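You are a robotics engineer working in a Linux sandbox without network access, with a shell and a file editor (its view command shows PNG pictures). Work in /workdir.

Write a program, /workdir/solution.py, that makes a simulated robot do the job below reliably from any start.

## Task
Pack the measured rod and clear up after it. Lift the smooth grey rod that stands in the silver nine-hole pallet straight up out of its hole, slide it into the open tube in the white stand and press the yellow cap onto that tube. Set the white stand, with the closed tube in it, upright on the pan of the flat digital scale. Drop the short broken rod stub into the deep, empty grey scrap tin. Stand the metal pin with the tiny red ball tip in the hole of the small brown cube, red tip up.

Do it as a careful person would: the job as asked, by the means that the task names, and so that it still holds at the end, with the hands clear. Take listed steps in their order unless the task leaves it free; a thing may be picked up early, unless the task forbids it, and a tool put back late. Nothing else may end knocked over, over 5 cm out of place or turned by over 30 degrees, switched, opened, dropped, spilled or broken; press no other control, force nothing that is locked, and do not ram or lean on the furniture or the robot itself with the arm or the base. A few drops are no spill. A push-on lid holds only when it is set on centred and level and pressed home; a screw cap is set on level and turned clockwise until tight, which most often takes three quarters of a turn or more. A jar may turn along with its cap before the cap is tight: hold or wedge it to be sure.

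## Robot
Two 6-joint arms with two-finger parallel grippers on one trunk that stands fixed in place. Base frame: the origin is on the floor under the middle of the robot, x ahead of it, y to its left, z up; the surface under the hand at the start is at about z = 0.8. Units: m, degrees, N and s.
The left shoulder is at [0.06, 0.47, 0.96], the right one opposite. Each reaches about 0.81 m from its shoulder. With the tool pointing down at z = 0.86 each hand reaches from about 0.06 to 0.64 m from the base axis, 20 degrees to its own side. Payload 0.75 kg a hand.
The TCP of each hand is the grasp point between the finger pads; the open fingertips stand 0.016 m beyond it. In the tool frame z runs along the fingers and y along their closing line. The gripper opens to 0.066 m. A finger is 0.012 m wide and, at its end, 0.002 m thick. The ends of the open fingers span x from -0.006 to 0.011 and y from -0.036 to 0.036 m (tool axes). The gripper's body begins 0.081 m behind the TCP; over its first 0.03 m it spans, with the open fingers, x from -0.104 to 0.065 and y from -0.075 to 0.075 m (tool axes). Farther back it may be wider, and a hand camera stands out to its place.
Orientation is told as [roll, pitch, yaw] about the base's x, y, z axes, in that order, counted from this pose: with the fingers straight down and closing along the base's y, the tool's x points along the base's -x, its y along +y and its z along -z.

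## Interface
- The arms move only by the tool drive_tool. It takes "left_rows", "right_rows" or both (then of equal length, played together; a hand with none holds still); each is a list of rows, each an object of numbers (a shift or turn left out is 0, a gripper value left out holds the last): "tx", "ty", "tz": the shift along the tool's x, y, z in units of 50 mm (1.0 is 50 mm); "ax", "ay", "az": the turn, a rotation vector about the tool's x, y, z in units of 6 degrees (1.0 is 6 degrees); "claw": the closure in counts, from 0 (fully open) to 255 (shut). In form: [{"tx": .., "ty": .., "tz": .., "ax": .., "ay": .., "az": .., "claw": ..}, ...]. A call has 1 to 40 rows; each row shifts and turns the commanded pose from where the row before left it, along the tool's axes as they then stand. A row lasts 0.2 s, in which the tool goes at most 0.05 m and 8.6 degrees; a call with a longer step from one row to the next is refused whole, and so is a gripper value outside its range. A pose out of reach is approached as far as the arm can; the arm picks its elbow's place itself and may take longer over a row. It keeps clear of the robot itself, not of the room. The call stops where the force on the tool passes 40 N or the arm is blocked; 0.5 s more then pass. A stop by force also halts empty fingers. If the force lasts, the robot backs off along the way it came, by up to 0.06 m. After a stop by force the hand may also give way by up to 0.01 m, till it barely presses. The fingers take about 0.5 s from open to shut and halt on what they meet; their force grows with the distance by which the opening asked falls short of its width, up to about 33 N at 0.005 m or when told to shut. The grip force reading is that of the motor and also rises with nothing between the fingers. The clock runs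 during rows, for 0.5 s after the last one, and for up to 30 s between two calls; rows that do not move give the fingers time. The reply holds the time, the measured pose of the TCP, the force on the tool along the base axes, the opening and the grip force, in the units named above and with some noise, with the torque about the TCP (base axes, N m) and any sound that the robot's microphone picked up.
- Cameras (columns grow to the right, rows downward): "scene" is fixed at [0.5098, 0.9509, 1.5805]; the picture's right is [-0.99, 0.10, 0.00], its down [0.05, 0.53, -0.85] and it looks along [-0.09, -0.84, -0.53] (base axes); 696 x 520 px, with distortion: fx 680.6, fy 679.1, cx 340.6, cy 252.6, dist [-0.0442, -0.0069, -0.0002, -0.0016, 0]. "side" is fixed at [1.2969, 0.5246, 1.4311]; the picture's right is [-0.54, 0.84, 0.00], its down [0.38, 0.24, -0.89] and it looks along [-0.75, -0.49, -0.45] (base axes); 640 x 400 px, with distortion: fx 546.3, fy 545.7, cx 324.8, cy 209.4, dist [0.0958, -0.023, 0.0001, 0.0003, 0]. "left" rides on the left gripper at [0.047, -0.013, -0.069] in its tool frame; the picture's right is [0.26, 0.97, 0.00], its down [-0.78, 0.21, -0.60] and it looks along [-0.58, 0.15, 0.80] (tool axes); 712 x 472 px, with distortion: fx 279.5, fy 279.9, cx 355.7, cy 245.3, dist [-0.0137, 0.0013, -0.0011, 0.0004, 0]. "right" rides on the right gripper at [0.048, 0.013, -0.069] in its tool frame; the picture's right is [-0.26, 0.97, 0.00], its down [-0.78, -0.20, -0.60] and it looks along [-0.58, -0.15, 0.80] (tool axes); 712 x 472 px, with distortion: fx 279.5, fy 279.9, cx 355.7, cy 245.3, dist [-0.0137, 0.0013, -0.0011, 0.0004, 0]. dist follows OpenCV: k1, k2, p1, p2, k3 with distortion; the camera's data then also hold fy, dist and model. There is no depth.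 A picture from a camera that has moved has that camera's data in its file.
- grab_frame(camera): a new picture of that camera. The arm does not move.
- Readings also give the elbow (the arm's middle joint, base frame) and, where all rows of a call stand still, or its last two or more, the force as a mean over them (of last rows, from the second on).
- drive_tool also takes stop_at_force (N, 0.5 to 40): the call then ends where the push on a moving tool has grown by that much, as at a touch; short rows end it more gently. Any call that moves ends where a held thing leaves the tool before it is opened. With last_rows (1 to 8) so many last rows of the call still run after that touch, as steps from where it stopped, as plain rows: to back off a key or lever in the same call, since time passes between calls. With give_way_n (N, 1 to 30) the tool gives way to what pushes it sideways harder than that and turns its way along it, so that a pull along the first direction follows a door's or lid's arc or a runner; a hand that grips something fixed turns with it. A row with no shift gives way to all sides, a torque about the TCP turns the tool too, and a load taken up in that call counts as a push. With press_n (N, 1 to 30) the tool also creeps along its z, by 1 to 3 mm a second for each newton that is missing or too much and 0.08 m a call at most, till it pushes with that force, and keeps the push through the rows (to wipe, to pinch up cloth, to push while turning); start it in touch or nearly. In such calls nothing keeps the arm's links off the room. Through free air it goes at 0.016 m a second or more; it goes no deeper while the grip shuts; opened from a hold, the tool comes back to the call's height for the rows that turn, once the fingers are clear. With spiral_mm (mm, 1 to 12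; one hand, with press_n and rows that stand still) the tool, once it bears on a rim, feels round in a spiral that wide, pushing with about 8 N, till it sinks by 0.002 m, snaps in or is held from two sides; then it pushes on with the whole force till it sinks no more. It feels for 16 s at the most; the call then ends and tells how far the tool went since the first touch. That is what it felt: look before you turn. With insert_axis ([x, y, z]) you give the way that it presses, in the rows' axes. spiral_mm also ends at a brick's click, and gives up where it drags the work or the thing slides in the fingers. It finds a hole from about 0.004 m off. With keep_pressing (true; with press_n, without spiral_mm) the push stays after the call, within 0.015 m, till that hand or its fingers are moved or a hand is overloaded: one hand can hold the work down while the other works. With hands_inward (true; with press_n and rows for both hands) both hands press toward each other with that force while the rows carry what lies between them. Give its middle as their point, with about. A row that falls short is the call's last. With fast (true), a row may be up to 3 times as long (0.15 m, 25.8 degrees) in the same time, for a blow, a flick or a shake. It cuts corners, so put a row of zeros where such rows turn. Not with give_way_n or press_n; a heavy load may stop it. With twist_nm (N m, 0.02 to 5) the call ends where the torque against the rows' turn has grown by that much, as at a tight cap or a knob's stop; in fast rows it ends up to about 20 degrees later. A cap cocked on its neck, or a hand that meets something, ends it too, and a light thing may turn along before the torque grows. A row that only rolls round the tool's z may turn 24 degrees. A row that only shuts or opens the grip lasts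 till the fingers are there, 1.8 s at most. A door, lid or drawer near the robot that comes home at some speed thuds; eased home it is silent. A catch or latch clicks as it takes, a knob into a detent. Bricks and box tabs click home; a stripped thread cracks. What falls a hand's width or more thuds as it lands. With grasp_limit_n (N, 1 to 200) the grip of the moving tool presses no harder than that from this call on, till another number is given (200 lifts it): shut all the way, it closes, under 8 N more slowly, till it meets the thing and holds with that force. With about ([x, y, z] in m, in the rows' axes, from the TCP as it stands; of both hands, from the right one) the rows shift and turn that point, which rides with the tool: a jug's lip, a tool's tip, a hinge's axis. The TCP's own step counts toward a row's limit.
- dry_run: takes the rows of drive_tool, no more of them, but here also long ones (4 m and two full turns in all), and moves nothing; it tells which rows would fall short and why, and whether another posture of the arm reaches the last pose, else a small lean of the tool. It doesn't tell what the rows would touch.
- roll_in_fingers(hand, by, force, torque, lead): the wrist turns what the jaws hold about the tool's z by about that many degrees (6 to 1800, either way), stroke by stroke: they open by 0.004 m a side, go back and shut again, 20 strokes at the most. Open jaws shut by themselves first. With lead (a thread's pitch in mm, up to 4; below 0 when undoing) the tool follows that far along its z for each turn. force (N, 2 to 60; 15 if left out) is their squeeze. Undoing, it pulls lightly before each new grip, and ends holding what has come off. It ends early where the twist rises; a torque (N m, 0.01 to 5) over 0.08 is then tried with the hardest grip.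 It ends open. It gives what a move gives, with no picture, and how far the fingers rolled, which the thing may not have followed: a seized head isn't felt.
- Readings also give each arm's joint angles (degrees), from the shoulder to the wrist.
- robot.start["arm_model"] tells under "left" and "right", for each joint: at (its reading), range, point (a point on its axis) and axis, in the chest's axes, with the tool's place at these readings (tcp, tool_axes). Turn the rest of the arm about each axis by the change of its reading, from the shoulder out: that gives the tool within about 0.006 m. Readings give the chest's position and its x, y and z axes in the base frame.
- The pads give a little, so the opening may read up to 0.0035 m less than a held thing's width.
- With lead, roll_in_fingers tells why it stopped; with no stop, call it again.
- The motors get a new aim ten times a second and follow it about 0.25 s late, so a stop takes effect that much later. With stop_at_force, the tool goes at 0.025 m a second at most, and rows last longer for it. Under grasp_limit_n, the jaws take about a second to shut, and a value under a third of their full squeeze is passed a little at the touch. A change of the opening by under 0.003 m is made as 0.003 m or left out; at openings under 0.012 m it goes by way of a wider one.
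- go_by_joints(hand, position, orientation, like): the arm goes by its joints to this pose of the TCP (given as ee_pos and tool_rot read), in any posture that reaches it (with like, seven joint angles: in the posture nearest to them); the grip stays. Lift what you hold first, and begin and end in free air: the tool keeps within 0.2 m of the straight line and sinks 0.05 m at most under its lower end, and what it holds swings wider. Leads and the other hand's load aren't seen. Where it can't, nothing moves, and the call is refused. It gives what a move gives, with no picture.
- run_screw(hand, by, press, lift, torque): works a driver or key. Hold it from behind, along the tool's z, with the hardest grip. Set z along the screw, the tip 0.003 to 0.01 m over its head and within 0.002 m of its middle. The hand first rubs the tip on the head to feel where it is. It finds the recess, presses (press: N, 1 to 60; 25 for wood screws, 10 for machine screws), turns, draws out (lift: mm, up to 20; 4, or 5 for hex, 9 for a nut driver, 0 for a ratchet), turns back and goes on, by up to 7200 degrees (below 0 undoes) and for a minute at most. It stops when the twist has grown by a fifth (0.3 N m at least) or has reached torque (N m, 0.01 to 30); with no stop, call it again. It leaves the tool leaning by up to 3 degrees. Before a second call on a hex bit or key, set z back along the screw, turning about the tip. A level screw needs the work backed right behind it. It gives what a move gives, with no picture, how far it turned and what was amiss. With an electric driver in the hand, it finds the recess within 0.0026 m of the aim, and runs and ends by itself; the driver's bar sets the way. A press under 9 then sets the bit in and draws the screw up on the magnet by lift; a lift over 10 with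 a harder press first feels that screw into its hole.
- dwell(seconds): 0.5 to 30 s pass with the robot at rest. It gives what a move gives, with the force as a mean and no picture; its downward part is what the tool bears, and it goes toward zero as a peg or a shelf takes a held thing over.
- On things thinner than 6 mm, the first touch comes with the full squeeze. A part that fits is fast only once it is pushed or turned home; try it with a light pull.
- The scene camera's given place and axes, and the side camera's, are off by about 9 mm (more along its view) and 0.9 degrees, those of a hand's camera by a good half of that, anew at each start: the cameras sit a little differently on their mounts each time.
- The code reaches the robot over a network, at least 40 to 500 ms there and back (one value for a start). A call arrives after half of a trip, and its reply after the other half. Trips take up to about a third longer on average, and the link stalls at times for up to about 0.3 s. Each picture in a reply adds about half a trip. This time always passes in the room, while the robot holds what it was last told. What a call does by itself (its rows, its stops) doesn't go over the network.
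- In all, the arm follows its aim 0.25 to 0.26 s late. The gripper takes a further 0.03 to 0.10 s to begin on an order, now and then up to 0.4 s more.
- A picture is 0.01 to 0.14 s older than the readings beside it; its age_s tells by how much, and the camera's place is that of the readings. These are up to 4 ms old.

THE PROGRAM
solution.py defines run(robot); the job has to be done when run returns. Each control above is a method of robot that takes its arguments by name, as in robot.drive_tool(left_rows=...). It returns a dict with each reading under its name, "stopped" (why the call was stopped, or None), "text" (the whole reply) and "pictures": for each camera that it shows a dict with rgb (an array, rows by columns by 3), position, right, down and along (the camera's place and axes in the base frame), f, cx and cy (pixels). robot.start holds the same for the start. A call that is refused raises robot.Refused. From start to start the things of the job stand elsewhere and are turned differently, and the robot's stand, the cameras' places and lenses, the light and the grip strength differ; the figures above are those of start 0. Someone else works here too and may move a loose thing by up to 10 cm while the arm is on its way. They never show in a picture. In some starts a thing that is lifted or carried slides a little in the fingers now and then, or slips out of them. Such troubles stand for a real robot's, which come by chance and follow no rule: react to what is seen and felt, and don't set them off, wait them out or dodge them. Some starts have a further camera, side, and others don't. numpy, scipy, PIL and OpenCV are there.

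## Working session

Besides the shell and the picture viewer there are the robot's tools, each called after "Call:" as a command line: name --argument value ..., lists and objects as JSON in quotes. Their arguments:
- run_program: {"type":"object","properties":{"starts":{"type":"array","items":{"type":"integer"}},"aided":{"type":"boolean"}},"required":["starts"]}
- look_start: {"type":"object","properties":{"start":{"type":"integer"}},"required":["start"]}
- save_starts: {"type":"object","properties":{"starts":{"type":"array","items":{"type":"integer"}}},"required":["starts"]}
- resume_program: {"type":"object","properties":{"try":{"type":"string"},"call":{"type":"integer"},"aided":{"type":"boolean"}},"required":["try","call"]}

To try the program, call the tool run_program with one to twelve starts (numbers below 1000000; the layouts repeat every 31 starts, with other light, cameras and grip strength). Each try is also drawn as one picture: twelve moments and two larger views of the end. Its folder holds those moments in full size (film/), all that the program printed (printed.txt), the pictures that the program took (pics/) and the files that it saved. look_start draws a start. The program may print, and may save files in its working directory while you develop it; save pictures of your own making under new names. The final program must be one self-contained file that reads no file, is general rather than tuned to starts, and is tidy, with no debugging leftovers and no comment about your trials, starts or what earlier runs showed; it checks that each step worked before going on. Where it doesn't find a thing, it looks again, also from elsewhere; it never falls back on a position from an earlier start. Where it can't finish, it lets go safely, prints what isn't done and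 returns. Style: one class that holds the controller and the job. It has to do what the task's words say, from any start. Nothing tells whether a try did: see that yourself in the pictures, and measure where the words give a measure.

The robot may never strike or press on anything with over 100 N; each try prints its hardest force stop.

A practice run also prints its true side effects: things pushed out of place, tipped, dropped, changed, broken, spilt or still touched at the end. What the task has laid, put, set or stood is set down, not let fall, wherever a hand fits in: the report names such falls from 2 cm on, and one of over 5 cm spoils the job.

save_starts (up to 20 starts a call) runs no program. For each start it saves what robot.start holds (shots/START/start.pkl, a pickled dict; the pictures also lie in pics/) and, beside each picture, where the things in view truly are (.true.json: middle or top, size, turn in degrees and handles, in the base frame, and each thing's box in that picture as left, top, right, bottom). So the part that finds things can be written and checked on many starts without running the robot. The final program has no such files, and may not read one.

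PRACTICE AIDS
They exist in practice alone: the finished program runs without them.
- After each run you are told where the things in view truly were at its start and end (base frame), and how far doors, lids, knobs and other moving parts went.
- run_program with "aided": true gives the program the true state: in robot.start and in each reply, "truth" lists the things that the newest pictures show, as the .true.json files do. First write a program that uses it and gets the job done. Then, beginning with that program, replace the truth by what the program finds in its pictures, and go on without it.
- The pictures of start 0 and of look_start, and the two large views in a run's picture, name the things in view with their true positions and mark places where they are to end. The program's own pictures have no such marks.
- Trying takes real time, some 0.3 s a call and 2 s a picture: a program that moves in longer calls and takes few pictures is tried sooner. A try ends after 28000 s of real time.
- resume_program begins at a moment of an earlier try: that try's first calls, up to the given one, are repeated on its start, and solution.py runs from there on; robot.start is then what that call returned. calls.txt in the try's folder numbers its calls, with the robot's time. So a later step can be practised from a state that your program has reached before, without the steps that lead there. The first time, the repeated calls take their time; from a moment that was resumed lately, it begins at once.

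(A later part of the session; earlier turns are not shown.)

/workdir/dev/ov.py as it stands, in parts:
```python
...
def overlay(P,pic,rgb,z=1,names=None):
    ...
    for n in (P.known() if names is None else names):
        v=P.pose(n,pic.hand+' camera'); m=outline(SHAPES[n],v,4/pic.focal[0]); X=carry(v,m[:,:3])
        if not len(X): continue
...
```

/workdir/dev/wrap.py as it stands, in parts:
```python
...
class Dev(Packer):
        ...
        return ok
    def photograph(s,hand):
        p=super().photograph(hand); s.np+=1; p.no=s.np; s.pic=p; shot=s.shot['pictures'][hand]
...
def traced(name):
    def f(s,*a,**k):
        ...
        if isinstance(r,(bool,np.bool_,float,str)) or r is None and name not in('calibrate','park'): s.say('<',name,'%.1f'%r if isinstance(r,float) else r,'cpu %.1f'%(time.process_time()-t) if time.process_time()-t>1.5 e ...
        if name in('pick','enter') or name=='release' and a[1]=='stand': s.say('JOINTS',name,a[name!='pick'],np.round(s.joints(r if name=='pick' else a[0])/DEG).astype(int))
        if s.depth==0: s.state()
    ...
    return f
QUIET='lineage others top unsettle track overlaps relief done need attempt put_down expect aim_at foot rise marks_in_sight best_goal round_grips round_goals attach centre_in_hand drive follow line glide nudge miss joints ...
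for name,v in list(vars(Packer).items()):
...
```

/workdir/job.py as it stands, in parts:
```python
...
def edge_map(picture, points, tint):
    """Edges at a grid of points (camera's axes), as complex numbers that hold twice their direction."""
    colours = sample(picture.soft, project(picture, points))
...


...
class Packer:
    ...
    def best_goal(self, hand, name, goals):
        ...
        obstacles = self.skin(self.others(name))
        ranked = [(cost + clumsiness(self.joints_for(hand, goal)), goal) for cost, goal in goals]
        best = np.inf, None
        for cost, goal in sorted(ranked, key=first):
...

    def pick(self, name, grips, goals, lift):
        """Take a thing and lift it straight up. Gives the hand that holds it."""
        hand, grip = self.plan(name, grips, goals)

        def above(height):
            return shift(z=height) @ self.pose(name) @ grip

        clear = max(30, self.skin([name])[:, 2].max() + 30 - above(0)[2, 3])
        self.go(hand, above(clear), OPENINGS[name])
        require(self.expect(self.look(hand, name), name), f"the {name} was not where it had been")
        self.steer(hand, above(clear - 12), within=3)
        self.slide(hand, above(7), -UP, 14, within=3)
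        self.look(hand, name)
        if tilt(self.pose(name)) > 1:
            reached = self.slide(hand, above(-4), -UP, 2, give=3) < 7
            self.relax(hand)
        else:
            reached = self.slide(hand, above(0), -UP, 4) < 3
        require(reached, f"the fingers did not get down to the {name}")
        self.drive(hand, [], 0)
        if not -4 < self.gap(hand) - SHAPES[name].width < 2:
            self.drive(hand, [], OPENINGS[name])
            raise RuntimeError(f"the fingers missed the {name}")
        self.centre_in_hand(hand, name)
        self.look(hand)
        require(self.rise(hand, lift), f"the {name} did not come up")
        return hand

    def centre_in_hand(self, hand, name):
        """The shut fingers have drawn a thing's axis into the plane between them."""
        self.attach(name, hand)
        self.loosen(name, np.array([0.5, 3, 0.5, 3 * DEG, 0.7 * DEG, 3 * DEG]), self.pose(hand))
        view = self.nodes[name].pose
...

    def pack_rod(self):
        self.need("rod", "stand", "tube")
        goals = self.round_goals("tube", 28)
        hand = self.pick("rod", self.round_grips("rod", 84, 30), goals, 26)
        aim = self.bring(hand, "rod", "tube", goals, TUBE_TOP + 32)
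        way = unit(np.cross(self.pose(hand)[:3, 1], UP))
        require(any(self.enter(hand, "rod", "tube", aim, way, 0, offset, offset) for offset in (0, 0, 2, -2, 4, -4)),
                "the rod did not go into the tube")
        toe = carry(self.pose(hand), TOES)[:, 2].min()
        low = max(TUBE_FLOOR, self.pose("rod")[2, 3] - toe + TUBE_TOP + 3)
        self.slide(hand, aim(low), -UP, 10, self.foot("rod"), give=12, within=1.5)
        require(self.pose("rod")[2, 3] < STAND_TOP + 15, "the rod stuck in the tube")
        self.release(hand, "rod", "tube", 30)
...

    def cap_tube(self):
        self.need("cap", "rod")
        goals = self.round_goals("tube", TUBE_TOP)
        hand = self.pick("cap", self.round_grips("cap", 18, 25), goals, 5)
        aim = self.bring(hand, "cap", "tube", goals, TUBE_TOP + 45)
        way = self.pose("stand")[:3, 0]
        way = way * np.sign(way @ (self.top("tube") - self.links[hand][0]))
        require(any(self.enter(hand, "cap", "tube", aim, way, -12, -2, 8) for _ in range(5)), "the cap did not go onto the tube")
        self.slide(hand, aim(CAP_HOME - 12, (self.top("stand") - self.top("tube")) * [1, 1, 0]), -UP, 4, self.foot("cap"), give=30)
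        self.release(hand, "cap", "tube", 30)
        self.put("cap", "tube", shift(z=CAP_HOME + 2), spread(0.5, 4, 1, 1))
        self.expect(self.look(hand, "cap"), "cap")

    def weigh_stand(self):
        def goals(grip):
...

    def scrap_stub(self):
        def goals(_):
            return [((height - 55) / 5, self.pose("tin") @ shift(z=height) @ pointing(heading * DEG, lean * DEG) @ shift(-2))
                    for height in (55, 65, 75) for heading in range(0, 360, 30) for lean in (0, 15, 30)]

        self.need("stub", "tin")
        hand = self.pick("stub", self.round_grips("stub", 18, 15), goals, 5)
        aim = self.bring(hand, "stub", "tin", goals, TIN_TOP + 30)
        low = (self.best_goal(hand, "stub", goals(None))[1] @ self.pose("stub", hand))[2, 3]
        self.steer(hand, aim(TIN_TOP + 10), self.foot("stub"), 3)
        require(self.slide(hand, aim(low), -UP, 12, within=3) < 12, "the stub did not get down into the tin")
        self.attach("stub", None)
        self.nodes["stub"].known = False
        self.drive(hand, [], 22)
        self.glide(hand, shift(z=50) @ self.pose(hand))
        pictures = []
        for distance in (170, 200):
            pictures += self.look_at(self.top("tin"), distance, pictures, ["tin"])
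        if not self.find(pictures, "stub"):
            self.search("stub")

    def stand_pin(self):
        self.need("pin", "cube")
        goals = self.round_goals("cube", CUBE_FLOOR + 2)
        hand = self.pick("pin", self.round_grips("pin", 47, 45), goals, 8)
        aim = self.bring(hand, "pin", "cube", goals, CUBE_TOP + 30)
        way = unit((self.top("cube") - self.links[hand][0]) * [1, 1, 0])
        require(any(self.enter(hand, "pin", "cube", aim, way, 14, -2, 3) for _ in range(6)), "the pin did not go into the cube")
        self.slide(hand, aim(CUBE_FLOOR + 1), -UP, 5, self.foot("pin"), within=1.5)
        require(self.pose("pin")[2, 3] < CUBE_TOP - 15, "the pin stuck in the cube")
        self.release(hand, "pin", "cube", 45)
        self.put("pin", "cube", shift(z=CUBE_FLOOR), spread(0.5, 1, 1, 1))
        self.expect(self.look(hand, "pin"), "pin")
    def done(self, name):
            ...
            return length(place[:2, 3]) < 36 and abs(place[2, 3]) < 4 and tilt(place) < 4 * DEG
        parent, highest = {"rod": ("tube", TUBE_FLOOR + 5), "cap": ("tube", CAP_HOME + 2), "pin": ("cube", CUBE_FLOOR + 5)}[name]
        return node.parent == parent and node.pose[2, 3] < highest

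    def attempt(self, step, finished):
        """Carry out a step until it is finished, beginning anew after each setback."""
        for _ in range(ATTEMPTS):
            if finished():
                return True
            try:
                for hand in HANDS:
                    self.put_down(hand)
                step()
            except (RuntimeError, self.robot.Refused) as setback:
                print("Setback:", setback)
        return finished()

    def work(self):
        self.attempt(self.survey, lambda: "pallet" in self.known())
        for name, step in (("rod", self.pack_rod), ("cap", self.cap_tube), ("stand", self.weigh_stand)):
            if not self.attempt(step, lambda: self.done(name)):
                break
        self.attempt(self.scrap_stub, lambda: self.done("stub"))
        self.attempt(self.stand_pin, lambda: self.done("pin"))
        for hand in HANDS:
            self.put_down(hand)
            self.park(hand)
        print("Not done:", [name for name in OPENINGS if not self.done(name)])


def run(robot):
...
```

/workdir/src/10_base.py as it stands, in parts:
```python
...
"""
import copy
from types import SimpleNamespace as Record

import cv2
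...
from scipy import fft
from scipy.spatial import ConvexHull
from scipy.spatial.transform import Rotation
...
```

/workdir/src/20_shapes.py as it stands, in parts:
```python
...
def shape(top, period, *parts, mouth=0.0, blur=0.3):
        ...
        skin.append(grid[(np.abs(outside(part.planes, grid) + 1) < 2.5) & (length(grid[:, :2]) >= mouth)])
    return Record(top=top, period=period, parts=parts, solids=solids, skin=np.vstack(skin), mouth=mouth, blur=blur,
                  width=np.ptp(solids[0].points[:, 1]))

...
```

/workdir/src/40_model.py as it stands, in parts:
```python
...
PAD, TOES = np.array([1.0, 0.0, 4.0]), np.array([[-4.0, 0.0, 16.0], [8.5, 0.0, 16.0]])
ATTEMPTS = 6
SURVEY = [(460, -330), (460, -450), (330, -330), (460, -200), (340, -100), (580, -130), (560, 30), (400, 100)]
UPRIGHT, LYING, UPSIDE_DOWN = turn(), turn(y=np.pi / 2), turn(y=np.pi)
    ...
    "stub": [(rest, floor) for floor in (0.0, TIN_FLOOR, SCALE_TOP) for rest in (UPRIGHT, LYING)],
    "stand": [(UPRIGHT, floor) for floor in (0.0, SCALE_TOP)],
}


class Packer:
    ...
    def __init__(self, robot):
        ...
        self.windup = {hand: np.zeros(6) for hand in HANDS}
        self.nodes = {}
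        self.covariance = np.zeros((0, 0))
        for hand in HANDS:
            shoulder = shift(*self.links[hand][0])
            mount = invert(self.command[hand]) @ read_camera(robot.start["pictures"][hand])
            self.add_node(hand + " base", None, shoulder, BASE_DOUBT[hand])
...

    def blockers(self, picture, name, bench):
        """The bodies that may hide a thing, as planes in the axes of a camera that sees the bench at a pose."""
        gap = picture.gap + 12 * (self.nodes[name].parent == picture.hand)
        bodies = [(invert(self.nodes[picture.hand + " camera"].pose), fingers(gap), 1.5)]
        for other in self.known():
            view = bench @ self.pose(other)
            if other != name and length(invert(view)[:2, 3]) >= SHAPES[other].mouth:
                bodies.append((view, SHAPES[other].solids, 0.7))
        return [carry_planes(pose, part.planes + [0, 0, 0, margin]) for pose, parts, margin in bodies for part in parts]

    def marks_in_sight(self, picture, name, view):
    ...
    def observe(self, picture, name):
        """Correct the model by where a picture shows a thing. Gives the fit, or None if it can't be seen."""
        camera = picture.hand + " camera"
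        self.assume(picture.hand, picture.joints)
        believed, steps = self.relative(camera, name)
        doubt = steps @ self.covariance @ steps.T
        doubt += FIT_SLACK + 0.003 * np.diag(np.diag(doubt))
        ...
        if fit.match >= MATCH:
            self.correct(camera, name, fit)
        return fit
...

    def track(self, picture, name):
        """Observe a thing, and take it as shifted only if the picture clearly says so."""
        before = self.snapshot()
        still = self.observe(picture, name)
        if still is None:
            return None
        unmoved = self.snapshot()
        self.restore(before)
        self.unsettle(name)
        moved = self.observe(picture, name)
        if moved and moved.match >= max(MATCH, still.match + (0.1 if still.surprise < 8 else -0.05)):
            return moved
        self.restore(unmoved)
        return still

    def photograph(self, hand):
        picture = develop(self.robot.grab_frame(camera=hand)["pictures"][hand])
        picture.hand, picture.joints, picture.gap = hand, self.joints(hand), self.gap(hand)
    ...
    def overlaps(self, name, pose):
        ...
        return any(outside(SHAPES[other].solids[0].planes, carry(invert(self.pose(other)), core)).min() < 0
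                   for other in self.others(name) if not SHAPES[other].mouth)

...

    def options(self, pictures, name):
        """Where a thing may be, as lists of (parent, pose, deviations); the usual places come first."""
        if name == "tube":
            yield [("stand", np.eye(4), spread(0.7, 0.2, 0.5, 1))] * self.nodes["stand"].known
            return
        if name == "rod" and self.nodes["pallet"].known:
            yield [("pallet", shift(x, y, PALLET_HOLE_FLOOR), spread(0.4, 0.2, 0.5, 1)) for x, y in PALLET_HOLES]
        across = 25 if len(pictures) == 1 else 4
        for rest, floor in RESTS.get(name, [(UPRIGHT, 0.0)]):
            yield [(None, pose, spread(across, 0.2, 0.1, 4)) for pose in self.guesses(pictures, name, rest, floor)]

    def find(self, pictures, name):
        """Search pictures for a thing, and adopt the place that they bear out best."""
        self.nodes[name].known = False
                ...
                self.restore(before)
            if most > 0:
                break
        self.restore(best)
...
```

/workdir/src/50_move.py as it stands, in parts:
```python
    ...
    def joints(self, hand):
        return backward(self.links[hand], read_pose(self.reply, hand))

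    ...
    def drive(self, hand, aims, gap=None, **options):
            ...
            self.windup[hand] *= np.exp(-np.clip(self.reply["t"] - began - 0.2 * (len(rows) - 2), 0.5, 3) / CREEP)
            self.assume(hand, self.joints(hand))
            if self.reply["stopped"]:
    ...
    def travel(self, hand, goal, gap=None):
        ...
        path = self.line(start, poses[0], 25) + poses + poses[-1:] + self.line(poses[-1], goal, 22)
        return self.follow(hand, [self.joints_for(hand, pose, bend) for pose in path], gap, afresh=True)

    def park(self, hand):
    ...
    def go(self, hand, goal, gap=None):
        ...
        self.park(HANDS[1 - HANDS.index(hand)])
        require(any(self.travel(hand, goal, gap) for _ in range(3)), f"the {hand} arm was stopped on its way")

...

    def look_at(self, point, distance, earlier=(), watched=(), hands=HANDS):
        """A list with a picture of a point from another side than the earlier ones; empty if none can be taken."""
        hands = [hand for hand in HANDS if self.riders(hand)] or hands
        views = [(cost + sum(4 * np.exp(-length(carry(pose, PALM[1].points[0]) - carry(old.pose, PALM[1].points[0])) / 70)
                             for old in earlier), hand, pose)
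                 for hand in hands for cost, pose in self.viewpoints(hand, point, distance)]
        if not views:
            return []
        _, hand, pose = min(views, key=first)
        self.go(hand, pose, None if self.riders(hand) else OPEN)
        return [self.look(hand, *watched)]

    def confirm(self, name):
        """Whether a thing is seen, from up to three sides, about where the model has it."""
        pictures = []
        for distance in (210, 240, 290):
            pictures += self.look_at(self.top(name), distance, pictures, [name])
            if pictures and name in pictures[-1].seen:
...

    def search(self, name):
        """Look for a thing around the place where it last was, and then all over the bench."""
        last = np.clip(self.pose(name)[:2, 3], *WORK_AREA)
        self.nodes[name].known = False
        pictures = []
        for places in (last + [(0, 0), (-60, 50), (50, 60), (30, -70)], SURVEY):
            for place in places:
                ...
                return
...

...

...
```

View /workdir/dev/m0.png

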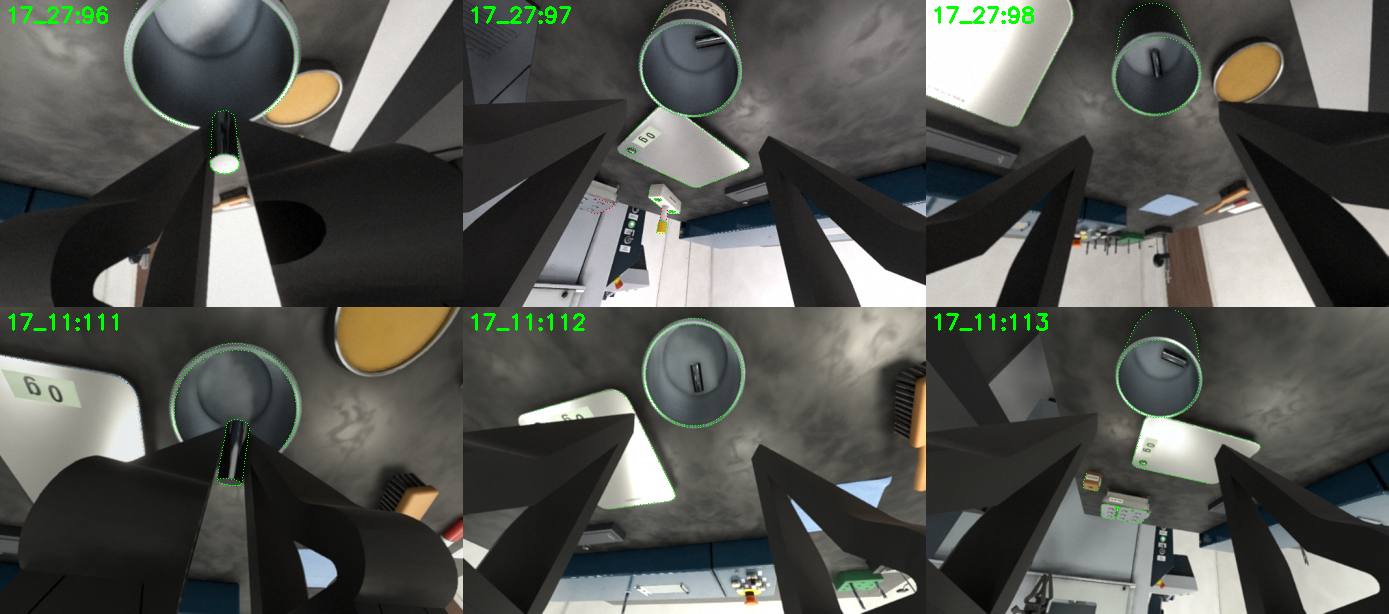

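```bash
cd /workdir; cp -r src /tmp/src_018; cd dev; cat > /tmp/e1.py <<'E'
from ed import *
sub(10,"import copy\n","import copy\nimport itertools\n")
sub(10,"import ConvexHull","import ConvexHull, KDTree")
method('in_sight','''
def crosses(planes, rays):
    """Which of the rays from the origin pass through a convex body."""
    rates = planes[:, :3] @ rays.T + 1e-9
    reach = planes[:, 3:] / rates
    return np.where(rates < 0, reach, 0).max(0, initial=0) < np.where(rates > 0, reach, 1).min(0, initial=1)


def in_sight(picture, points, blockers):
    """Which points lie in the picture and behind no blocker: a convex body, with its mouth if it is hollow."""
    pixels = project(picture, points)
    seen = (points[:, 2] > 20) & (pixels > 4).all(1) & (pixels < picture.size - 5).all(1)
    for body, *mouths in blockers:
        rays = points[seen] - 2 * unit(points[seen])
        seen[seen] = np.any([~crosses(body, rays)] + [crosses(mouth, rays) for mouth in mouths], axis=0)
    return seen
''')
sub(20,"""    return Record(top=top, period=period, parts=parts, solids=solids, skin=np.vstack(skin), mouth=mouth, blur=blur,
""","""    mouths = [solid(lathe((mouth, top - 1), (mouth, top)), ANY)] if mouth else []
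    return Record(top=top, period=period, parts=parts, solids=solids, skin=np.vstack(skin), mouths=mouths, blur=blur,
""")
sub(40,"if not SHAPES[other].mouth)","if not SHAPES[other].mouths)")
method('blockers','''
    def blockers(self, picture, name, bench):
        """The bodies that may hide a thing, as planes in the axes of a camera that sees the bench at a pose."""
        bodies = [(bench @ self.pose(other), [part, *SHAPES[other].mouths], 0.7)
                  for other in self.known() if other != name for part in SHAPES[other].solids]
        if picture.source in HANDS:
            gap = picture.gap + 12 * (self.nodes[name].parent == picture.source)
            bodies += [(invert(self.nodes[picture.camera].pose), [part], 1.5) for part in fingers(gap)]
        return [[carry_planes(pose, part.planes + [0, 0, 0, margin]) for part in parts] for pose, parts, margin in bodies]
''')
sub(40,'''        camera = picture.hand + " camera"
        self.assume(picture.hand, picture.joints)
        believed, steps = self.relative(camera, name)
''','''        self.assume(picture.joints)
        believed, steps = self.relative(picture.camera, name)
''')
sub(40,"self.correct(camera, name, fit)","self.correct(picture.camera, name, fit)")
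method('assume','''
    def assume(self, postures):
        """Set the arms' readings. What was learnt about an arm's play fades as its posture changes."""
        for hand, joints in postures.items():
            arm, play = self.nodes[hand + " arm"], self.nodes[hand]
            kept = np.exp(-length(joints - arm.joints) / (20 * DEG))
            arm.joints = joints
            play.pose = from_step(kept * to_step(play.pose))
            self.covariance[play.span] *= kept
            self.covariance[:, play.span] *= kept
            self.covariance[play.span, play.span] += (1 - kept ** 2) * np.diag(PLAY ** 2)
''')
method('photograph','''
    def photograph(self, source):
        picture = develop(self.robot.grab_frame(camera=source)["pictures"][source])
        picture.source, picture.camera, picture.joints = source, source + " camera", {}
        picture.eye = self.pose(picture.camera)[:3, 3]
        if source in HANDS:
            picture.joints, picture.gap = {source: self.joints(source)}, self.gap(source)
        return picture
''')
sub(40,'''            self.assume(picture.hand, picture.joints)
            camera = self.pose(picture.hand + " camera")
''','''            self.assume(picture.joints)
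            camera = self.pose(picture.camera)
''')
sub(40,'''        for hand in HANDS:
            self.assume(hand, self.joints(hand))
''','''        self.assume({hand: self.joints(hand) for hand in HANDS})
''')
sub(50,"self.assume(hand, self.joints(hand))","self.assume({hand: self.joints(hand)})")
sub(40,'''        for name in SHAPES:
            self.add_node(''','''        self.add_node("scene camera", None, read_camera(robot.start["pictures"]["scene"]), spread(12, 20, 1.2, 1.2))
        for name in SHAPES:
            self.add_node(''')
sub(40,"        self.nodes = {}\n","        self.searches = dict.fromkeys(SHAPES, 0)\n        self.nodes = {}\n")
sub(40,"ATTEMPTS = 6\n",'''ATTEMPTS = 8
# What a thing sits in or on when it is in its place, and the height of its foot there.
SEATS = {"tube": ("stand", 0.0), "rod": ("tube", TUBE_FLOOR), "cap": ("tube", CAP_HOME), "pin": ("cube", CUBE_FLOOR)}
# A thing enters its seat tipped by some degrees, so that one edge catches first, and about along the camera's
# line of sight, on which its place is known least. The route of its foot is in (mm past the middle, mm over the rim).
ENTRIES = {
    "rod": Record(tip=0, route=[(-15, 22), (-7, 10), (3, -4.5)], depth=11),
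    "cap": Record(tip=-16, route=[(-1, 25), (-1.5, 12), (-4.5, 6), (-2, 1.2), (4, -0.5)], depth=5.5),
    "pin": Record(tip=19, route=[(-15, 21), (-7.5, 10), (-3, 3.5), (1.7, -1.5)], depth=11),
}
''')
method('others','''
    def seat(self, name):
        """Take a thing to be in its seat."""
        parent, height = SEATS[name]
        self.put(name, parent, shift(z=height), spread(0.7, 3 if name == "cap" else 0.3, 0.7, 1))
''',after='put')
method('unsettle','''
    def unsettle(self, name, extent):
        """Allow for a thing having slid in the fingers, or having been pushed where it stands."""
        parent = self.nodes[name].parent
        if parent in HANDS:
            self.loosen(name, np.array([1, 0.1, 1, 0.1 * DEG, 5 * DEG, 0.1 * DEG]) * extent, self.pose(parent) @ shift(*PAD))
            self.loosen(name, spread(0, 5, 0, 0) * extent, self.pose(name))
        elif parent is None:
            self.loosen(name, spread(7 * extent, 0.2, 0.1, 5 * extent))
        else:
            self.loosen(name, spread(0.6, 0.5, 2, 0))
''')
method('track','''
    def track(self, picture, name):
        """Observe a thing, and take it as shifted only if the picture clearly says so."""
        before = self.snapshot()
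        still = self.observe(picture, name)
        if still is None:
            return None
        unmoved = self.snapshot()
        for extent in (1, 2.5) if still.match < MATCH else (1,):
            self.restore(before)
            self.unsettle(name, extent)
            moved = self.observe(picture, name)
            if moved and moved.match >= max(MATCH + 0.1 * (extent > 1), still.match + (0.1 if still.surprise < 8 else -0.05)):
                return moved
        self.restore(unmoved)
        return still
''')
method('options','''
    def options(self, pictures, name):
        """Where a thing may be, as lists of (parent, pose, deviations); the usual places come first."""
        snug = spread(0.6, 0.3, 0.6, 1)
        if name == "rod" and "pallet" in self.known():
            yield [("pallet", shift(x, y, PALLET_HOLE_FLOOR), snug) for x, y in PALLET_HOLES]
        across = 25 if len(pictures) == 1 else 4
        for rest, floor in RESTS.get(name, [(UPRIGHT, 0.0)]):
            yield [(None, pose, spread(across, 0.2, 0.1, 4)) for pose in self.guesses(pictures, name, rest, floor)]
        parent, height = SEATS.get(name, (None, 0))
        if parent in self.known():
            yield [(parent, shift(z=level), snug) for level in [height] + [TUBE_TOP] * (name == "cap")]
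''')
sub(40,'''            if most > 0:
                break''','''            if most > 0.2 * len(pictures):
                break''')
sub(40,'''    "stand": [(UPRIGHT, floor) for floor in (0.0, SCALE_TOP)],
''','''    "stand": [(UPRIGHT, floor) for floor in (0.0, SCALE_TOP)],
    "tube": [],
''')
# ---- moving
method('slide','''
    def nudge(self, hand, move):
        """Shift the command without turning it, in short rows, which the arm follows most evenly."""
        shares = np.linspace(0, 1, 2 + int(length(move) / 2))[1:]
        return self.drive(hand, [shift(*share * move) @ self.command[hand] for share in shares])

    def slide(self, hand, goal, way, stride, point=PAD, give=20.0, within=0.5):
        """Move a point of the hand along a line to its goal, a stride at a time.

        Ends there, or where the command has gone on by give while the hand stays. Gives the distance left.
        """
        left = least = self.miss(hand, goal, point) @ way
        owed, begun = 0.0, False
        while left > within and owed < give:
            ahead = np.clip(0.8 * left, 0.8, stride)
            if begun:
                moved = self.nudge(hand, ahead * way + 0.55 * (self.miss(hand, goal, point) - left * way))
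            else:
                moved = begun = self.glide(hand, shift(*min(ahead, 4) * way) @ self.pose(hand))
            left = self.miss(hand, goal, point) @ way
            least, owed = (left, 0.0) if left < least - 0.5 * max(ahead, owed) else (least, owed + ahead)
            if not moved or "snap" in self.reply.get("heard", ""):
                break
        return left
''')
method('rise','''
    def rise(self, hand, height):
        return self.slide(hand, shift(z=height + 2) @ self.pose(hand), UP, 7, give=30, within=2) < 4
''')
sub(50,'''        return self.follow(hand, [self.joints_for(hand, pose, bend) for pose in path], gap, afresh=True)
''','''        return self.follow(hand, paced([here] + [self.joints_for(hand, pose, bend) for pose in path]), gap, afresh=True)
''')
method('paced','''
def paced(postures):
    """A path of postures, slowed down where the arm is stretched: its friction reads as a large force there."""
    path = []
    for last, joints in zip(postures, postures[1:]):
        pace = max((min(last[2], joints[2]) - 38 * DEG) / 7, 1 * DEG)
        path += list(np.linspace(last, joints, 2 + int(abs(joints[2] - last[2]) / pace))[1:])
    return path
''',after='backward')
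sub(50,"self.travel(hand, goal, gap) for _ in range(3)), f","self.travel(hand, goal, gap) for _ in range(6)), f")
method('look_at','''
    def look_at(self, point, distance, earlier=(), watched=(), hands=HANDS):
        """A list with a picture of a point from another side than the earlier ones; empty if none can be taken."""
        hands = [hand for hand in HANDS if self.riders(hand)] or hands
        views = []
        for hand in hands:
            for cost, pose in self.viewpoints(hand, point, distance):
                eye = (pose @ self.nodes[hand + " camera"].pose)[:3, 3]
                cost += sum(4 * np.exp(-length(eye - old.eye) / 70) for old in earlier)
                views.append((cost + length((pose - self.pose(hand))[:3, 3]) / 400, hand, pose))
        if not views:
            return []
        _, hand, pose = min(views, key=first)
        self.go(hand, pose, None if self.riders(hand) else OPEN)
        return [self.look(hand, *watched)]
''')
method('search','''
    def search(self, name):
        """Look for a thing around the place where it last was, and then all over the bench."""
        require(self.searches[name] < 2, f"the {name} was not found")
        last = np.clip(self.pose(name)[:2, 3], *WORK_AREA)
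        pictures = []
        for places in (last + [(0, 0), (-60, 50), (50, 60), (30, -70)], SURVEY, [], []):
            self.nodes[name].known = False
            for place in places:
                pictures += self.look_at([*place, 0], 320 - 60 * self.searches[name], pictures)
            if self.find(pictures, name):
                close = []
                for distance in (190, 220, 250):
                    close += self.look_at(self.middle(name), distance, close, [name])
                    if sum(picture.fits[name].match - 0.5 for picture in close if name in picture.fits) > 0.52:
                        return
                pictures += close
        self.nodes[name].known = False
        self.searches[name] += 1
        raise RuntimeError(f"the {name} was not found")
''')
method('middle','''
    def middle(self, name):
        return carry(self.pose(name), UP * SHAPES[name].top * (0.5 if tilt(self.pose(name)) > 1 else 1))
''',after='top')
sub(50,"self.look_at(self.top(name), distance, pictures, [name])","self.look_at(self.middle(name), distance, pictures, [name])")
method('expect','''
    def relocate(self, name):
        """Look for a thing that a picture failed to show: where it should be, with its carrier, and on its own."""
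        carrier = self.lineage(name)[0]
        if self.confirm(name):
            return
        if carrier != name and not self.confirm(carrier):
            self.search(carrier)
            if self.confirm(name):
                return
        self.search(name)

    def shows(self, picture, name):
        """Whether a picture bears out a thing's place; a weak match needs its carrier not to be missing."""
        carrier = self.lineage(name)[0]
        return name in picture.seen and (picture.fits[name].match > 0.75 or carrier in picture.seen or carrier not in picture.fits)

    def approach(self, hand, name, pose, gap=None):
        """Go to a pose (a function of the model) near a thing, and make sure that the thing is still there."""
        self.go(hand, pose(), gap)
        if not self.shows(self.look(hand, name, *self.riders(hand)[:1]), name):
            before = self.top(name)
            self.relocate(name)
            require(length(self.top(name) - before) < 15, f"the {name} has been moved")
            self.go(hand, pose(), gap)
''')
sub(50,"        self.need(*SHAPES)","")
# ---- handling
sub(60,'''        ranked = [(cost + clumsiness(self.joints_for(hand, goal)), goal) for cost, goal in goals]
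''','''        tipped = turn(y=ENTRIES[name].tip * DEG if name in ENTRIES else 0)
        ranked = [(cost + clumsiness(self.joints_for(hand, goal)) + 0.3 * strain(self.joints_for(hand, goal @ tipped)), goal)
                  for cost, goal in goals]
''')
method('pick','''
    def pick(self, name, grips, goals, lift):
        """Take a thing and lift it straight up, unless it is in a hand already. Gives the hand that holds it."""
        if self.nodes[name].parent in HANDS:
            return self.nodes[name].parent
        self.put_down()
        hand, grip = self.plan(name, grips, goals)

        def above(height):
            return shift(z=height) @ self.pose(name) @ grip

        clear = max(30, self.skin([name])[:, 2].max() + 30 - above(0)[2, 3])
        self.approach(hand, name, lambda: above(clear), OPENINGS[name])
        self.steer(hand, above(clear - 10), within=2)
        self.slide(hand, above(9), -UP, 8, within=3)
        self.look(hand, name)
        if tilt(self.pose(name)) > 1:
            self.slide(hand, above(3), -UP, 3, within=1)
            reached = self.slide(hand, above(-4), -UP, 1.5, give=3) < 7
            self.relax(hand)
        else:
            reached = self.slide(hand, above(0), -UP, 3, give=10, within=1) < 3
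        require(reached, f"the fingers did not get down to the {name}")
        self.drive(hand, [], 0)
        if not -4 < self.gap(hand) - SHAPES[name].width < 2:
            self.drive(hand, [], OPENINGS[name])
            raise RuntimeError(f"the fingers missed the {name}")
        self.centre_in_hand(hand, name)
        self.look(hand)
        require(self.rise(hand, lift), f"the {name} did not come up")
        return hand
''')
method('bring','''
    def aiming(self, hand, name, target, goals):
        """Choose how a hand holds a thing over a target.

        Gives a function for the hand's pose by the height of the thing's foot, its offset and a turn about it.
        """
        goal = self.best_goal(hand, name, goals(self.pose(hand, name)))[1]
        require(goal is not None, f"the {target} is out of reach")
        seat = shift(*-self.top(target)) @ goal @ self.pose(name, hand)

        def aim(height, offset=np.zeros(3), tip=np.zeros(3)):
            foot = (self.top(target) + seat[:3, 3]) * [1, 1, 0] + height * UP + offset
            return shift(*foot) @ turn(*tip) @ frame(seat[:3, :3]) @ self.pose(hand, name)

        return aim
''')
method('enter','''
    def enter(self, hand, name, aim):
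        """Lead the held thing past the rim of its seat and right it; gives whether it went in."""
        entry, target = ENTRIES[name], SEATS[name][0]
        rim = SHAPES[target].top
        way = unit(aim(rim)[:3, :3] @ (self.foot(name) - self.nodes[hand + " camera"].pose[:3, 3]) * [1, 1, 0])

        def at(past, over, tip=entry.tip):
            return aim(rim + over, past * way, np.cross(UP, way) * tip * DEG)

        def height():
            return self.pose(name)[2, 3] - rim

        self.steer(hand, at(*entry.route[0]), self.foot(name), 1.5)
        self.slide(hand, at(*entry.route[1]), direction(at(*entry.route[0]), at(*entry.route[1])), 3, self.foot(name), within=1.5)
        self.look(hand, target, name)
        for before, after in zip(entry.route[1:], entry.route[2:]):
            self.slide(hand, at(*after), direction(at(*before), at(*after)), 1.5, self.foot(name), give=5, within=0.7)
        past, over = entry.route[-1]
        if entry.tip:
            past += 1
            self.glide(hand, at(past, max(over, height() - 0.5) - SHAPES[name].width / 2 * abs(entry.tip) * DEG, 0), stride=1)
        self.slide(hand, at(past, -entry.depth, 0), -UP, 2, self.foot(name), give=6, within=1)
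        self.look(hand, target, name)
        if target in SEATS:
            self.seat(target)
        if height() < -0.6 * entry.depth:
            return True
        self.rise(hand, entry.route[0][1] - height())
        self.look(hand, target, name)
        return False

    def insert(self, name, grips, goals, lift):
        """Take a thing to its seat and into its mouth. Gives the hand, and its pose by the height of the foot."""
        target = SEATS[name][0]
        hand = self.pick(name, grips, goals, lift)
        aim = self.aiming(hand, name, target, goals)
        self.approach(hand, target, lambda: aim(SHAPES[target].top + ENTRIES[name].route[0][1] + 14))
        require(any(self.enter(hand, name, aim) for _ in range(3)), f"the {name} did not get past the rim of the {target}")
        return hand, aim
''')
method('direction','''
def direction(start, end):
    return unit((end - start)[:3, 3])
''',after='unit')
method('release','''
    def release(self, hand, name, retreat):
        """Let go of a thing, and draw the hand away."""
        self.relax(hand)
        self.attach(name, None)
        self.loosen(name, spread(1.5, 3, 2, 1))
        self.drive(hand, [], OPENINGS[name])
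        self.glide(hand, shift(z=retreat) @ self.pose(hand) @ shift(z=-retreat / 2))

    def check(self, hand, name):
        """Look at a thing that a hand has just let go of."""
        if not self.shows(self.look(hand, name), name):
            self.relocate(name)
''')
method('put_down','''
    def free_places(self, name):
        """Upright poses for a thing on the bare bench, between the things that stand there, with their costs."""
        obstacles = KDTree(self.skin(self.others(name))[:, :2])
        corners = [self.pose(other)[:2, 3] for other in self.others(name) if self.nodes[other].parent is None]
        places = []
        for ends in itertools.combinations(corners, 2):
            for place, yaw in itertools.product(np.linspace(*ends, 13), range(0, 360, 30)):
                pose = shift(*place) @ turn(z=yaw * DEG)
                room = obstacles.query(carry(pose, SHAPES[name].skin[::3])[:, :2])[0].min()
                if room > 10 and self.support(place) == 0:
                    places.append((60 / room + length(self.pose(name)[:2, 3] - place) / 100, pose))
        return places

    def put_down(self):
        """Stand whatever a hand holds on the bench."""
        for hand in HANDS:
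            for name in self.riders(hand)[:1]:
                grip = self.pose(hand, name)
                goal = self.best_goal(hand, name, [(cost, pose @ grip) for cost, pose in self.free_places(name)])[1]
                require(goal is not None, f"there is no room to put the {name} down")
                self.go(hand, shift(z=30) @ goal)
                self.steer(hand, shift(z=18) @ goal, within=3)
                self.slide(hand, shift(z=6) @ goal, -UP, 5, within=2)
                self.slide(hand, shift(z=-15) @ goal, -UP, 2, give=5)
                self.release(hand, name, 50)
                self.check(hand, name)
''')
method('pack_rod','''
    def pack_rod(self):
        self.need("rod", "stand", "tube")
        hand, aim = self.insert("rod", self.round_grips("rod", 84, 30), self.round_goals("tube", 28), 26)
        toe = carry(self.pose(hand), TOES)[:, 2].min()
        low = max(TUBE_FLOOR, self.pose("rod")[2, 3] - toe + TUBE_TOP + 3)
        self.slide(hand, aim(low), -UP, 10, self.foot("rod"), give=14, within=2)
        require(self.pose("rod")[2, 3] < STAND_TOP + 15, "the rod stuck in the tube")
        self.release(hand, "rod", 30)
        self.seat("rod")
        self.check(hand, "rod")
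''')
method('cap_tube','''
    def cap_tube(self):
        self.need("cap", "rod")
        grips, goals = self.round_grips("cap", 18, 22), self.round_goals("tube", TUBE_TOP)
        if self.nodes["cap"].parent == "tube" and self.pose("cap")[2, 3] < TUBE_TOP - 2.5:
            hand = self.pick("cap", grips, goals, 0)
        else:
            hand = self.insert("cap", grips, goals, 5)[0]
        push = self.top("tube") - 19 * UP - self.pose("cap")[:3, 3]
        self.slide(hand, shift(*push) @ self.pose(hand), -UP, 3, self.foot("cap"), give=45)
        self.release(hand, "cap", 30)
        self.seat("cap")
        self.check(hand, "cap")
''')
method('weigh_stand','''
    def scale_in_view(self):
        """Whether the scene camera sees the scale where the model has it."""
        fit = self.observe(self.photograph("scene"), "scale")
        return bool(fit) and fit.match >= MATCH

    def weigh_stand(self):
        def goals(grip):
            pan = self.pose("scale") @ PAN
            return [((x * x + y * y) / 20 ** 2 + 2 * np.sin(2 * yaw * DEG) ** 2, pan @ shift(x, y) @ turn(z=yaw * DEG) @ grip)
                    for x in (-20, -10, 0) for y in (-20, -10, 0, 10, 20) for yaw in range(0, 360, 15)]

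        self.put_down()
        self.need("cap", "scale")
        self.relocate("scale")
        watched = self.scale_in_view()
        grips = [(((lean - 35) / 20) ** 2 + ((back - 12) / 10) ** 2,
                  turn(z=end) @ shift(-back, 0, 26) @ pointing(0, lean * DEG) @ shift(*-PAD))
                 for end in (0, np.pi) for lean in (35, 45, 50, 55) for back in (15, 22, 30)]
        hand = self.pick("stand", grips, goals, 8)
        aim = self.aiming(hand, "stand", "scale", goals)
        self.go(hand, aim(SCALE_TOP + 30))
        # The stand hides most of the scale from the hand's own camera.
        require("scale" in self.look(hand, "stand").seen or not watched or self.scale_in_view(), "the scale has been moved")
        self.steer(hand, aim(SCALE_TOP + 16), self.foot("stand"), 3)
        self.slide(hand, aim(SCALE_TOP + 4), -UP, 5, self.foot("stand"), within=2)
        self.slide(hand, aim(SCALE_TOP - 10), -UP, 3, self.foot("stand"), give=8)
        require(abs(self.pose("stand")[2, 3] - SCALE_TOP) < 8, "the stand did not come to rest on the pan")
        self.release(hand, "stand", 65)
        self.seat("tube")
        self.check(hand, "stand")
''')
method('scrap_stub','''
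    def scrap_stub(self):
        def goals(_):
            return [((height - 55) / 5, self.pose("tin") @ shift(z=height) @ pointing(heading * DEG, lean * DEG) @ shift(-2))
                    for height in (55, 65, 75) for heading in range(0, 360, 30) for lean in (0, 15, 30)]

        self.need("stub", "tin")
        hand = self.pick("stub", self.round_grips("stub", 18, 15), goals, 5)
        aim = self.aiming(hand, "stub", "tin", goals)
        low = (self.best_goal(hand, "stub", goals(None))[1] @ self.pose("stub", hand))[2, 3]
        self.approach(hand, "tin", lambda: aim(TIN_TOP + 30))
        self.steer(hand, aim(TIN_TOP + 10), self.foot("stub"), 3)
        require(self.slide(hand, aim(low), -UP, 12, within=3) < 12, "the stub did not get down into the tin")
        self.attach("stub", None)
        self.nodes["stub"].known = False
        self.drive(hand, [], 22)
        self.glide(hand, shift(z=50) @ self.pose(hand))
        pictures = []
        for distance in (170, 200, 230):
            pictures += self.look_at(self.top("tin"), distance, pictures, ["tin"])
            if len(pictures) > 1 and self.find(pictures, "stub") and self.done("stub"):
                return
        self.search("stub")
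''')
method('stand_pin','''
    def stand_pin(self):
        self.need("pin", "cube")
        hand = self.insert("pin", self.round_grips("pin", 47, 45), self.round_goals("cube", CUBE_FLOOR + 2), 8)[0]
        down = shift(z=CUBE_FLOOR + 1 - self.pose("pin")[2, 3])
        self.slide(hand, down @ self.pose(hand), -UP, 5, self.foot("pin"), give=10, within=1.5)
        require(self.pose("pin")[2, 3] < CUBE_TOP - 15, "the pin stuck in the cube")
        self.release(hand, "pin", 45)
        self.seat("pin")
        self.check(hand, "pin")
''')
sub(60,'''        parent, highest = {"rod": ("tube", TUBE_FLOOR + 5), "cap": ("tube", CAP_HOME + 2), "pin": ("cube", CUBE_FLOOR + 5)}[name]
        return node.parent == parent and node.pose[2, 3] < highest
''','''        return node.parent == SEATS[name][0] and node.pose[2, 3] < SEATS[name][1] + 2
''')
method('attempt','''
    def attempt(self, step, finished):
        """Carry out a step until it is finished. After three setbacks, what is in hand is taken anew."""
        for count in range(ATTEMPTS):
            if finished():
                break
            try:
                if count % 3 == 0:
                    self.put_down()
                step()
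            except (RuntimeError, self.robot.Refused) as setback:
                print("Setback:", setback)
        return finished()
''')
method('work','''
    def work(self):
        self.attempt(self.survey, lambda: "pallet" in self.known())
        for name, step in (("rod", self.pack_rod), ("cap", self.cap_tube), ("stand", self.weigh_stand)):
            if not self.attempt(step, lambda: self.done(name)):
                break
        self.attempt(self.scrap_stub, lambda: self.done("stub"))
        self.attempt(self.stand_pin, lambda: self.done("pin"))
        self.attempt(self.put_down, lambda: not any(self.riders(hand) for hand in HANDS))
        for hand in HANDS:
            self.park(hand)
        print("Not done:", [name for name in OPENINGS if not self.done(name)])
''')
E
python3 /tmp/e1.py 2>&1 | tail -3 || true; PYTHONPATH=. python3 - <<'E'
import os
if 'def nudge' not in open('/workdir/src/50_move.py').read(): exec(open('/tmp/e1.py').read())
E
sed -i "s/pic.hand+' camera'/pic.camera/g" ov.py; sed -i "s/^QUIET='/QUIET='seat middle shows aiming insert free_places check approach /; s/s.say('JOINTS',name,a\[name!='pick'\]/s.say('JOINTS',name,a[name!='pick']/" wrap.py; ./build.sh; cat fk fake.py; tail -5 ../src/50_move.py
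```

```text
  File "/tmp/e1.py", line 1, in <module>
    from ed import *
ModuleNotFoundError: No module named 'ed'
#!/bin/bash
cd /workdir/dev; export OMP_NUM_THREADS=1
for n in "$@"; do python3 fake.py $n | tail -3; echo -n "$n: "; grep "JOINTS\|END" /tmp/fake/log.txt | grep -v "relax" | uniq -f2 | tr -s ' ' | awk '{printf "%s ", substr($0, index($0,$3))} END{print ""}' | sed "s/[(',)]//g" | cut -c1-700; done
"smoke test with an ideal arm; the model comes from saved truth and every look succeeds: fake.py start"
import sys,os,pickle,json,glob; sys.path[:0]=['/workdir','/workdir/dev']
os.makedirs('/tmp/fake',exist_ok=True); os.chdir('/tmp/fake')
import wrap; from wrap import *
def truth(n):
    T=[]
    for f in glob.glob('/workdir/shots/%d/**/*.true.json'%n,recursive=True):
        j=json.load(open(f)); T+=j if isinstance(j,list) else j['things']
    return T
def fill(P,n):
    c=true_centres(truth(n)); s=spread(.2,.2,.1,.1); t=c.get('tube',c.get('stand'))
    for k,o in dict(pallet=(-73,-168),scale=(20,150),stand=(0,0),cube=(-180,-50),cap=(-130,20),tin=(-150,250),stub=(-120,90)).items(): P.put(k,None,shift(*(c[k][:2] if k in c else t[:2]+o)),s)
    P.put('tube','stand',np.eye(4),s); P.put('rod','pallet',shift(42,42,44),s); P.put('pin',None,shift(t[0]-95,t[1]-131-44,69)@turn(x=-np.pi/2),s)
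class R:
    Refused=KeyError
    def __init__(s,n):
        s.start=pickle.load(open('/workdir/shots/%d/start.pkl'%n,'rb')); s.p={h:read_pose(s.start,h) for h in HANDS}; s.r={k:v for k,v in s.start.items() if k not in('pictures','arm_model')}
        s.L={h:read_links(s.start,h) for h in HANDS}; s.q={h:backward(s.L[h],s.p[h])+SAG for h in HANDS}
    def drive_tool(s,**k):
        for h in HANDS:
            for r in k.get(h+'_rows',[]):
                s.p[h]=s.p[h]@from_step(np.array([r.get(a,0) for a in('tx','ty','tz','ax','ay','az')])*np.repeat([50,6*DEG],3))
                c=backward(s.L[h],s.p[h])+SAG; s.q[h]=np.clip(s.q[h],c-STICK,c+STICK)
                if 'claw' in r: s.r[h+'_finger_gap']=.066*(1-r['claw']/255)
            p=forward(s.L[h],s.q[h])[0]
            s.r={**s.r,h+'_ee_pos':(p[:3,3]+BENCH_TOP)/1e3,h+'_tool_rot':Rotation.from_matrix((p@turn(y=np.pi))[:3,:3]).as_euler('xyz',degrees=True)}
        return s.r
if __name__=='__main__':
    n=int(sys.argv[1]); Dev.survey=lambda s:fill(s,n)
    Dev.look=lambda s,hand,*a,**k:Record(hand=hand,pose=s.pose(hand),seen=set(s.known()),missed=set(),fits={k:Record(match=1,shown=1,surprise=0) for k in s.known()})
    def gap(s,hand):
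        g=1000*s.reply[hand+'_finger_gap']
        for m in OPENINGS:
            if m in s.known() and outside(SHAPES[m].solids[0].planes,carry(s.pose(hand,m),[PAD,[2,0,13]])).min()<1: g=max(g,SHAPES[m].width-1)
        return g
    Dev.gap=gap
    Dev.find=lambda s,p,name:s.put('stub',None,s.pose('tin')@shift(z=4),spread(.2,.2,.1,.1)) or True
    def look(s,hand,*a,L=Dev.look):
        if s.nodes['cap'].parent=='tube': s.nodes['cap'].pose=shift(z=87)
        if s.nodes['stand'].parent=='scale': s.nodes['stand'].pose[2,3]=18
        return L(s,hand)
    Dev.look=look
    import solution; solution.run(R(n))
        self.calibrate("right", ["pallet", "stand", "cube"], (190, 190, 170))
        self.need("scale")
        self.look_at(self.top("scale"), 330, hands=["left"])
        self.calibrate("left", ["scale", "tin"], (280, 240, 200))
```

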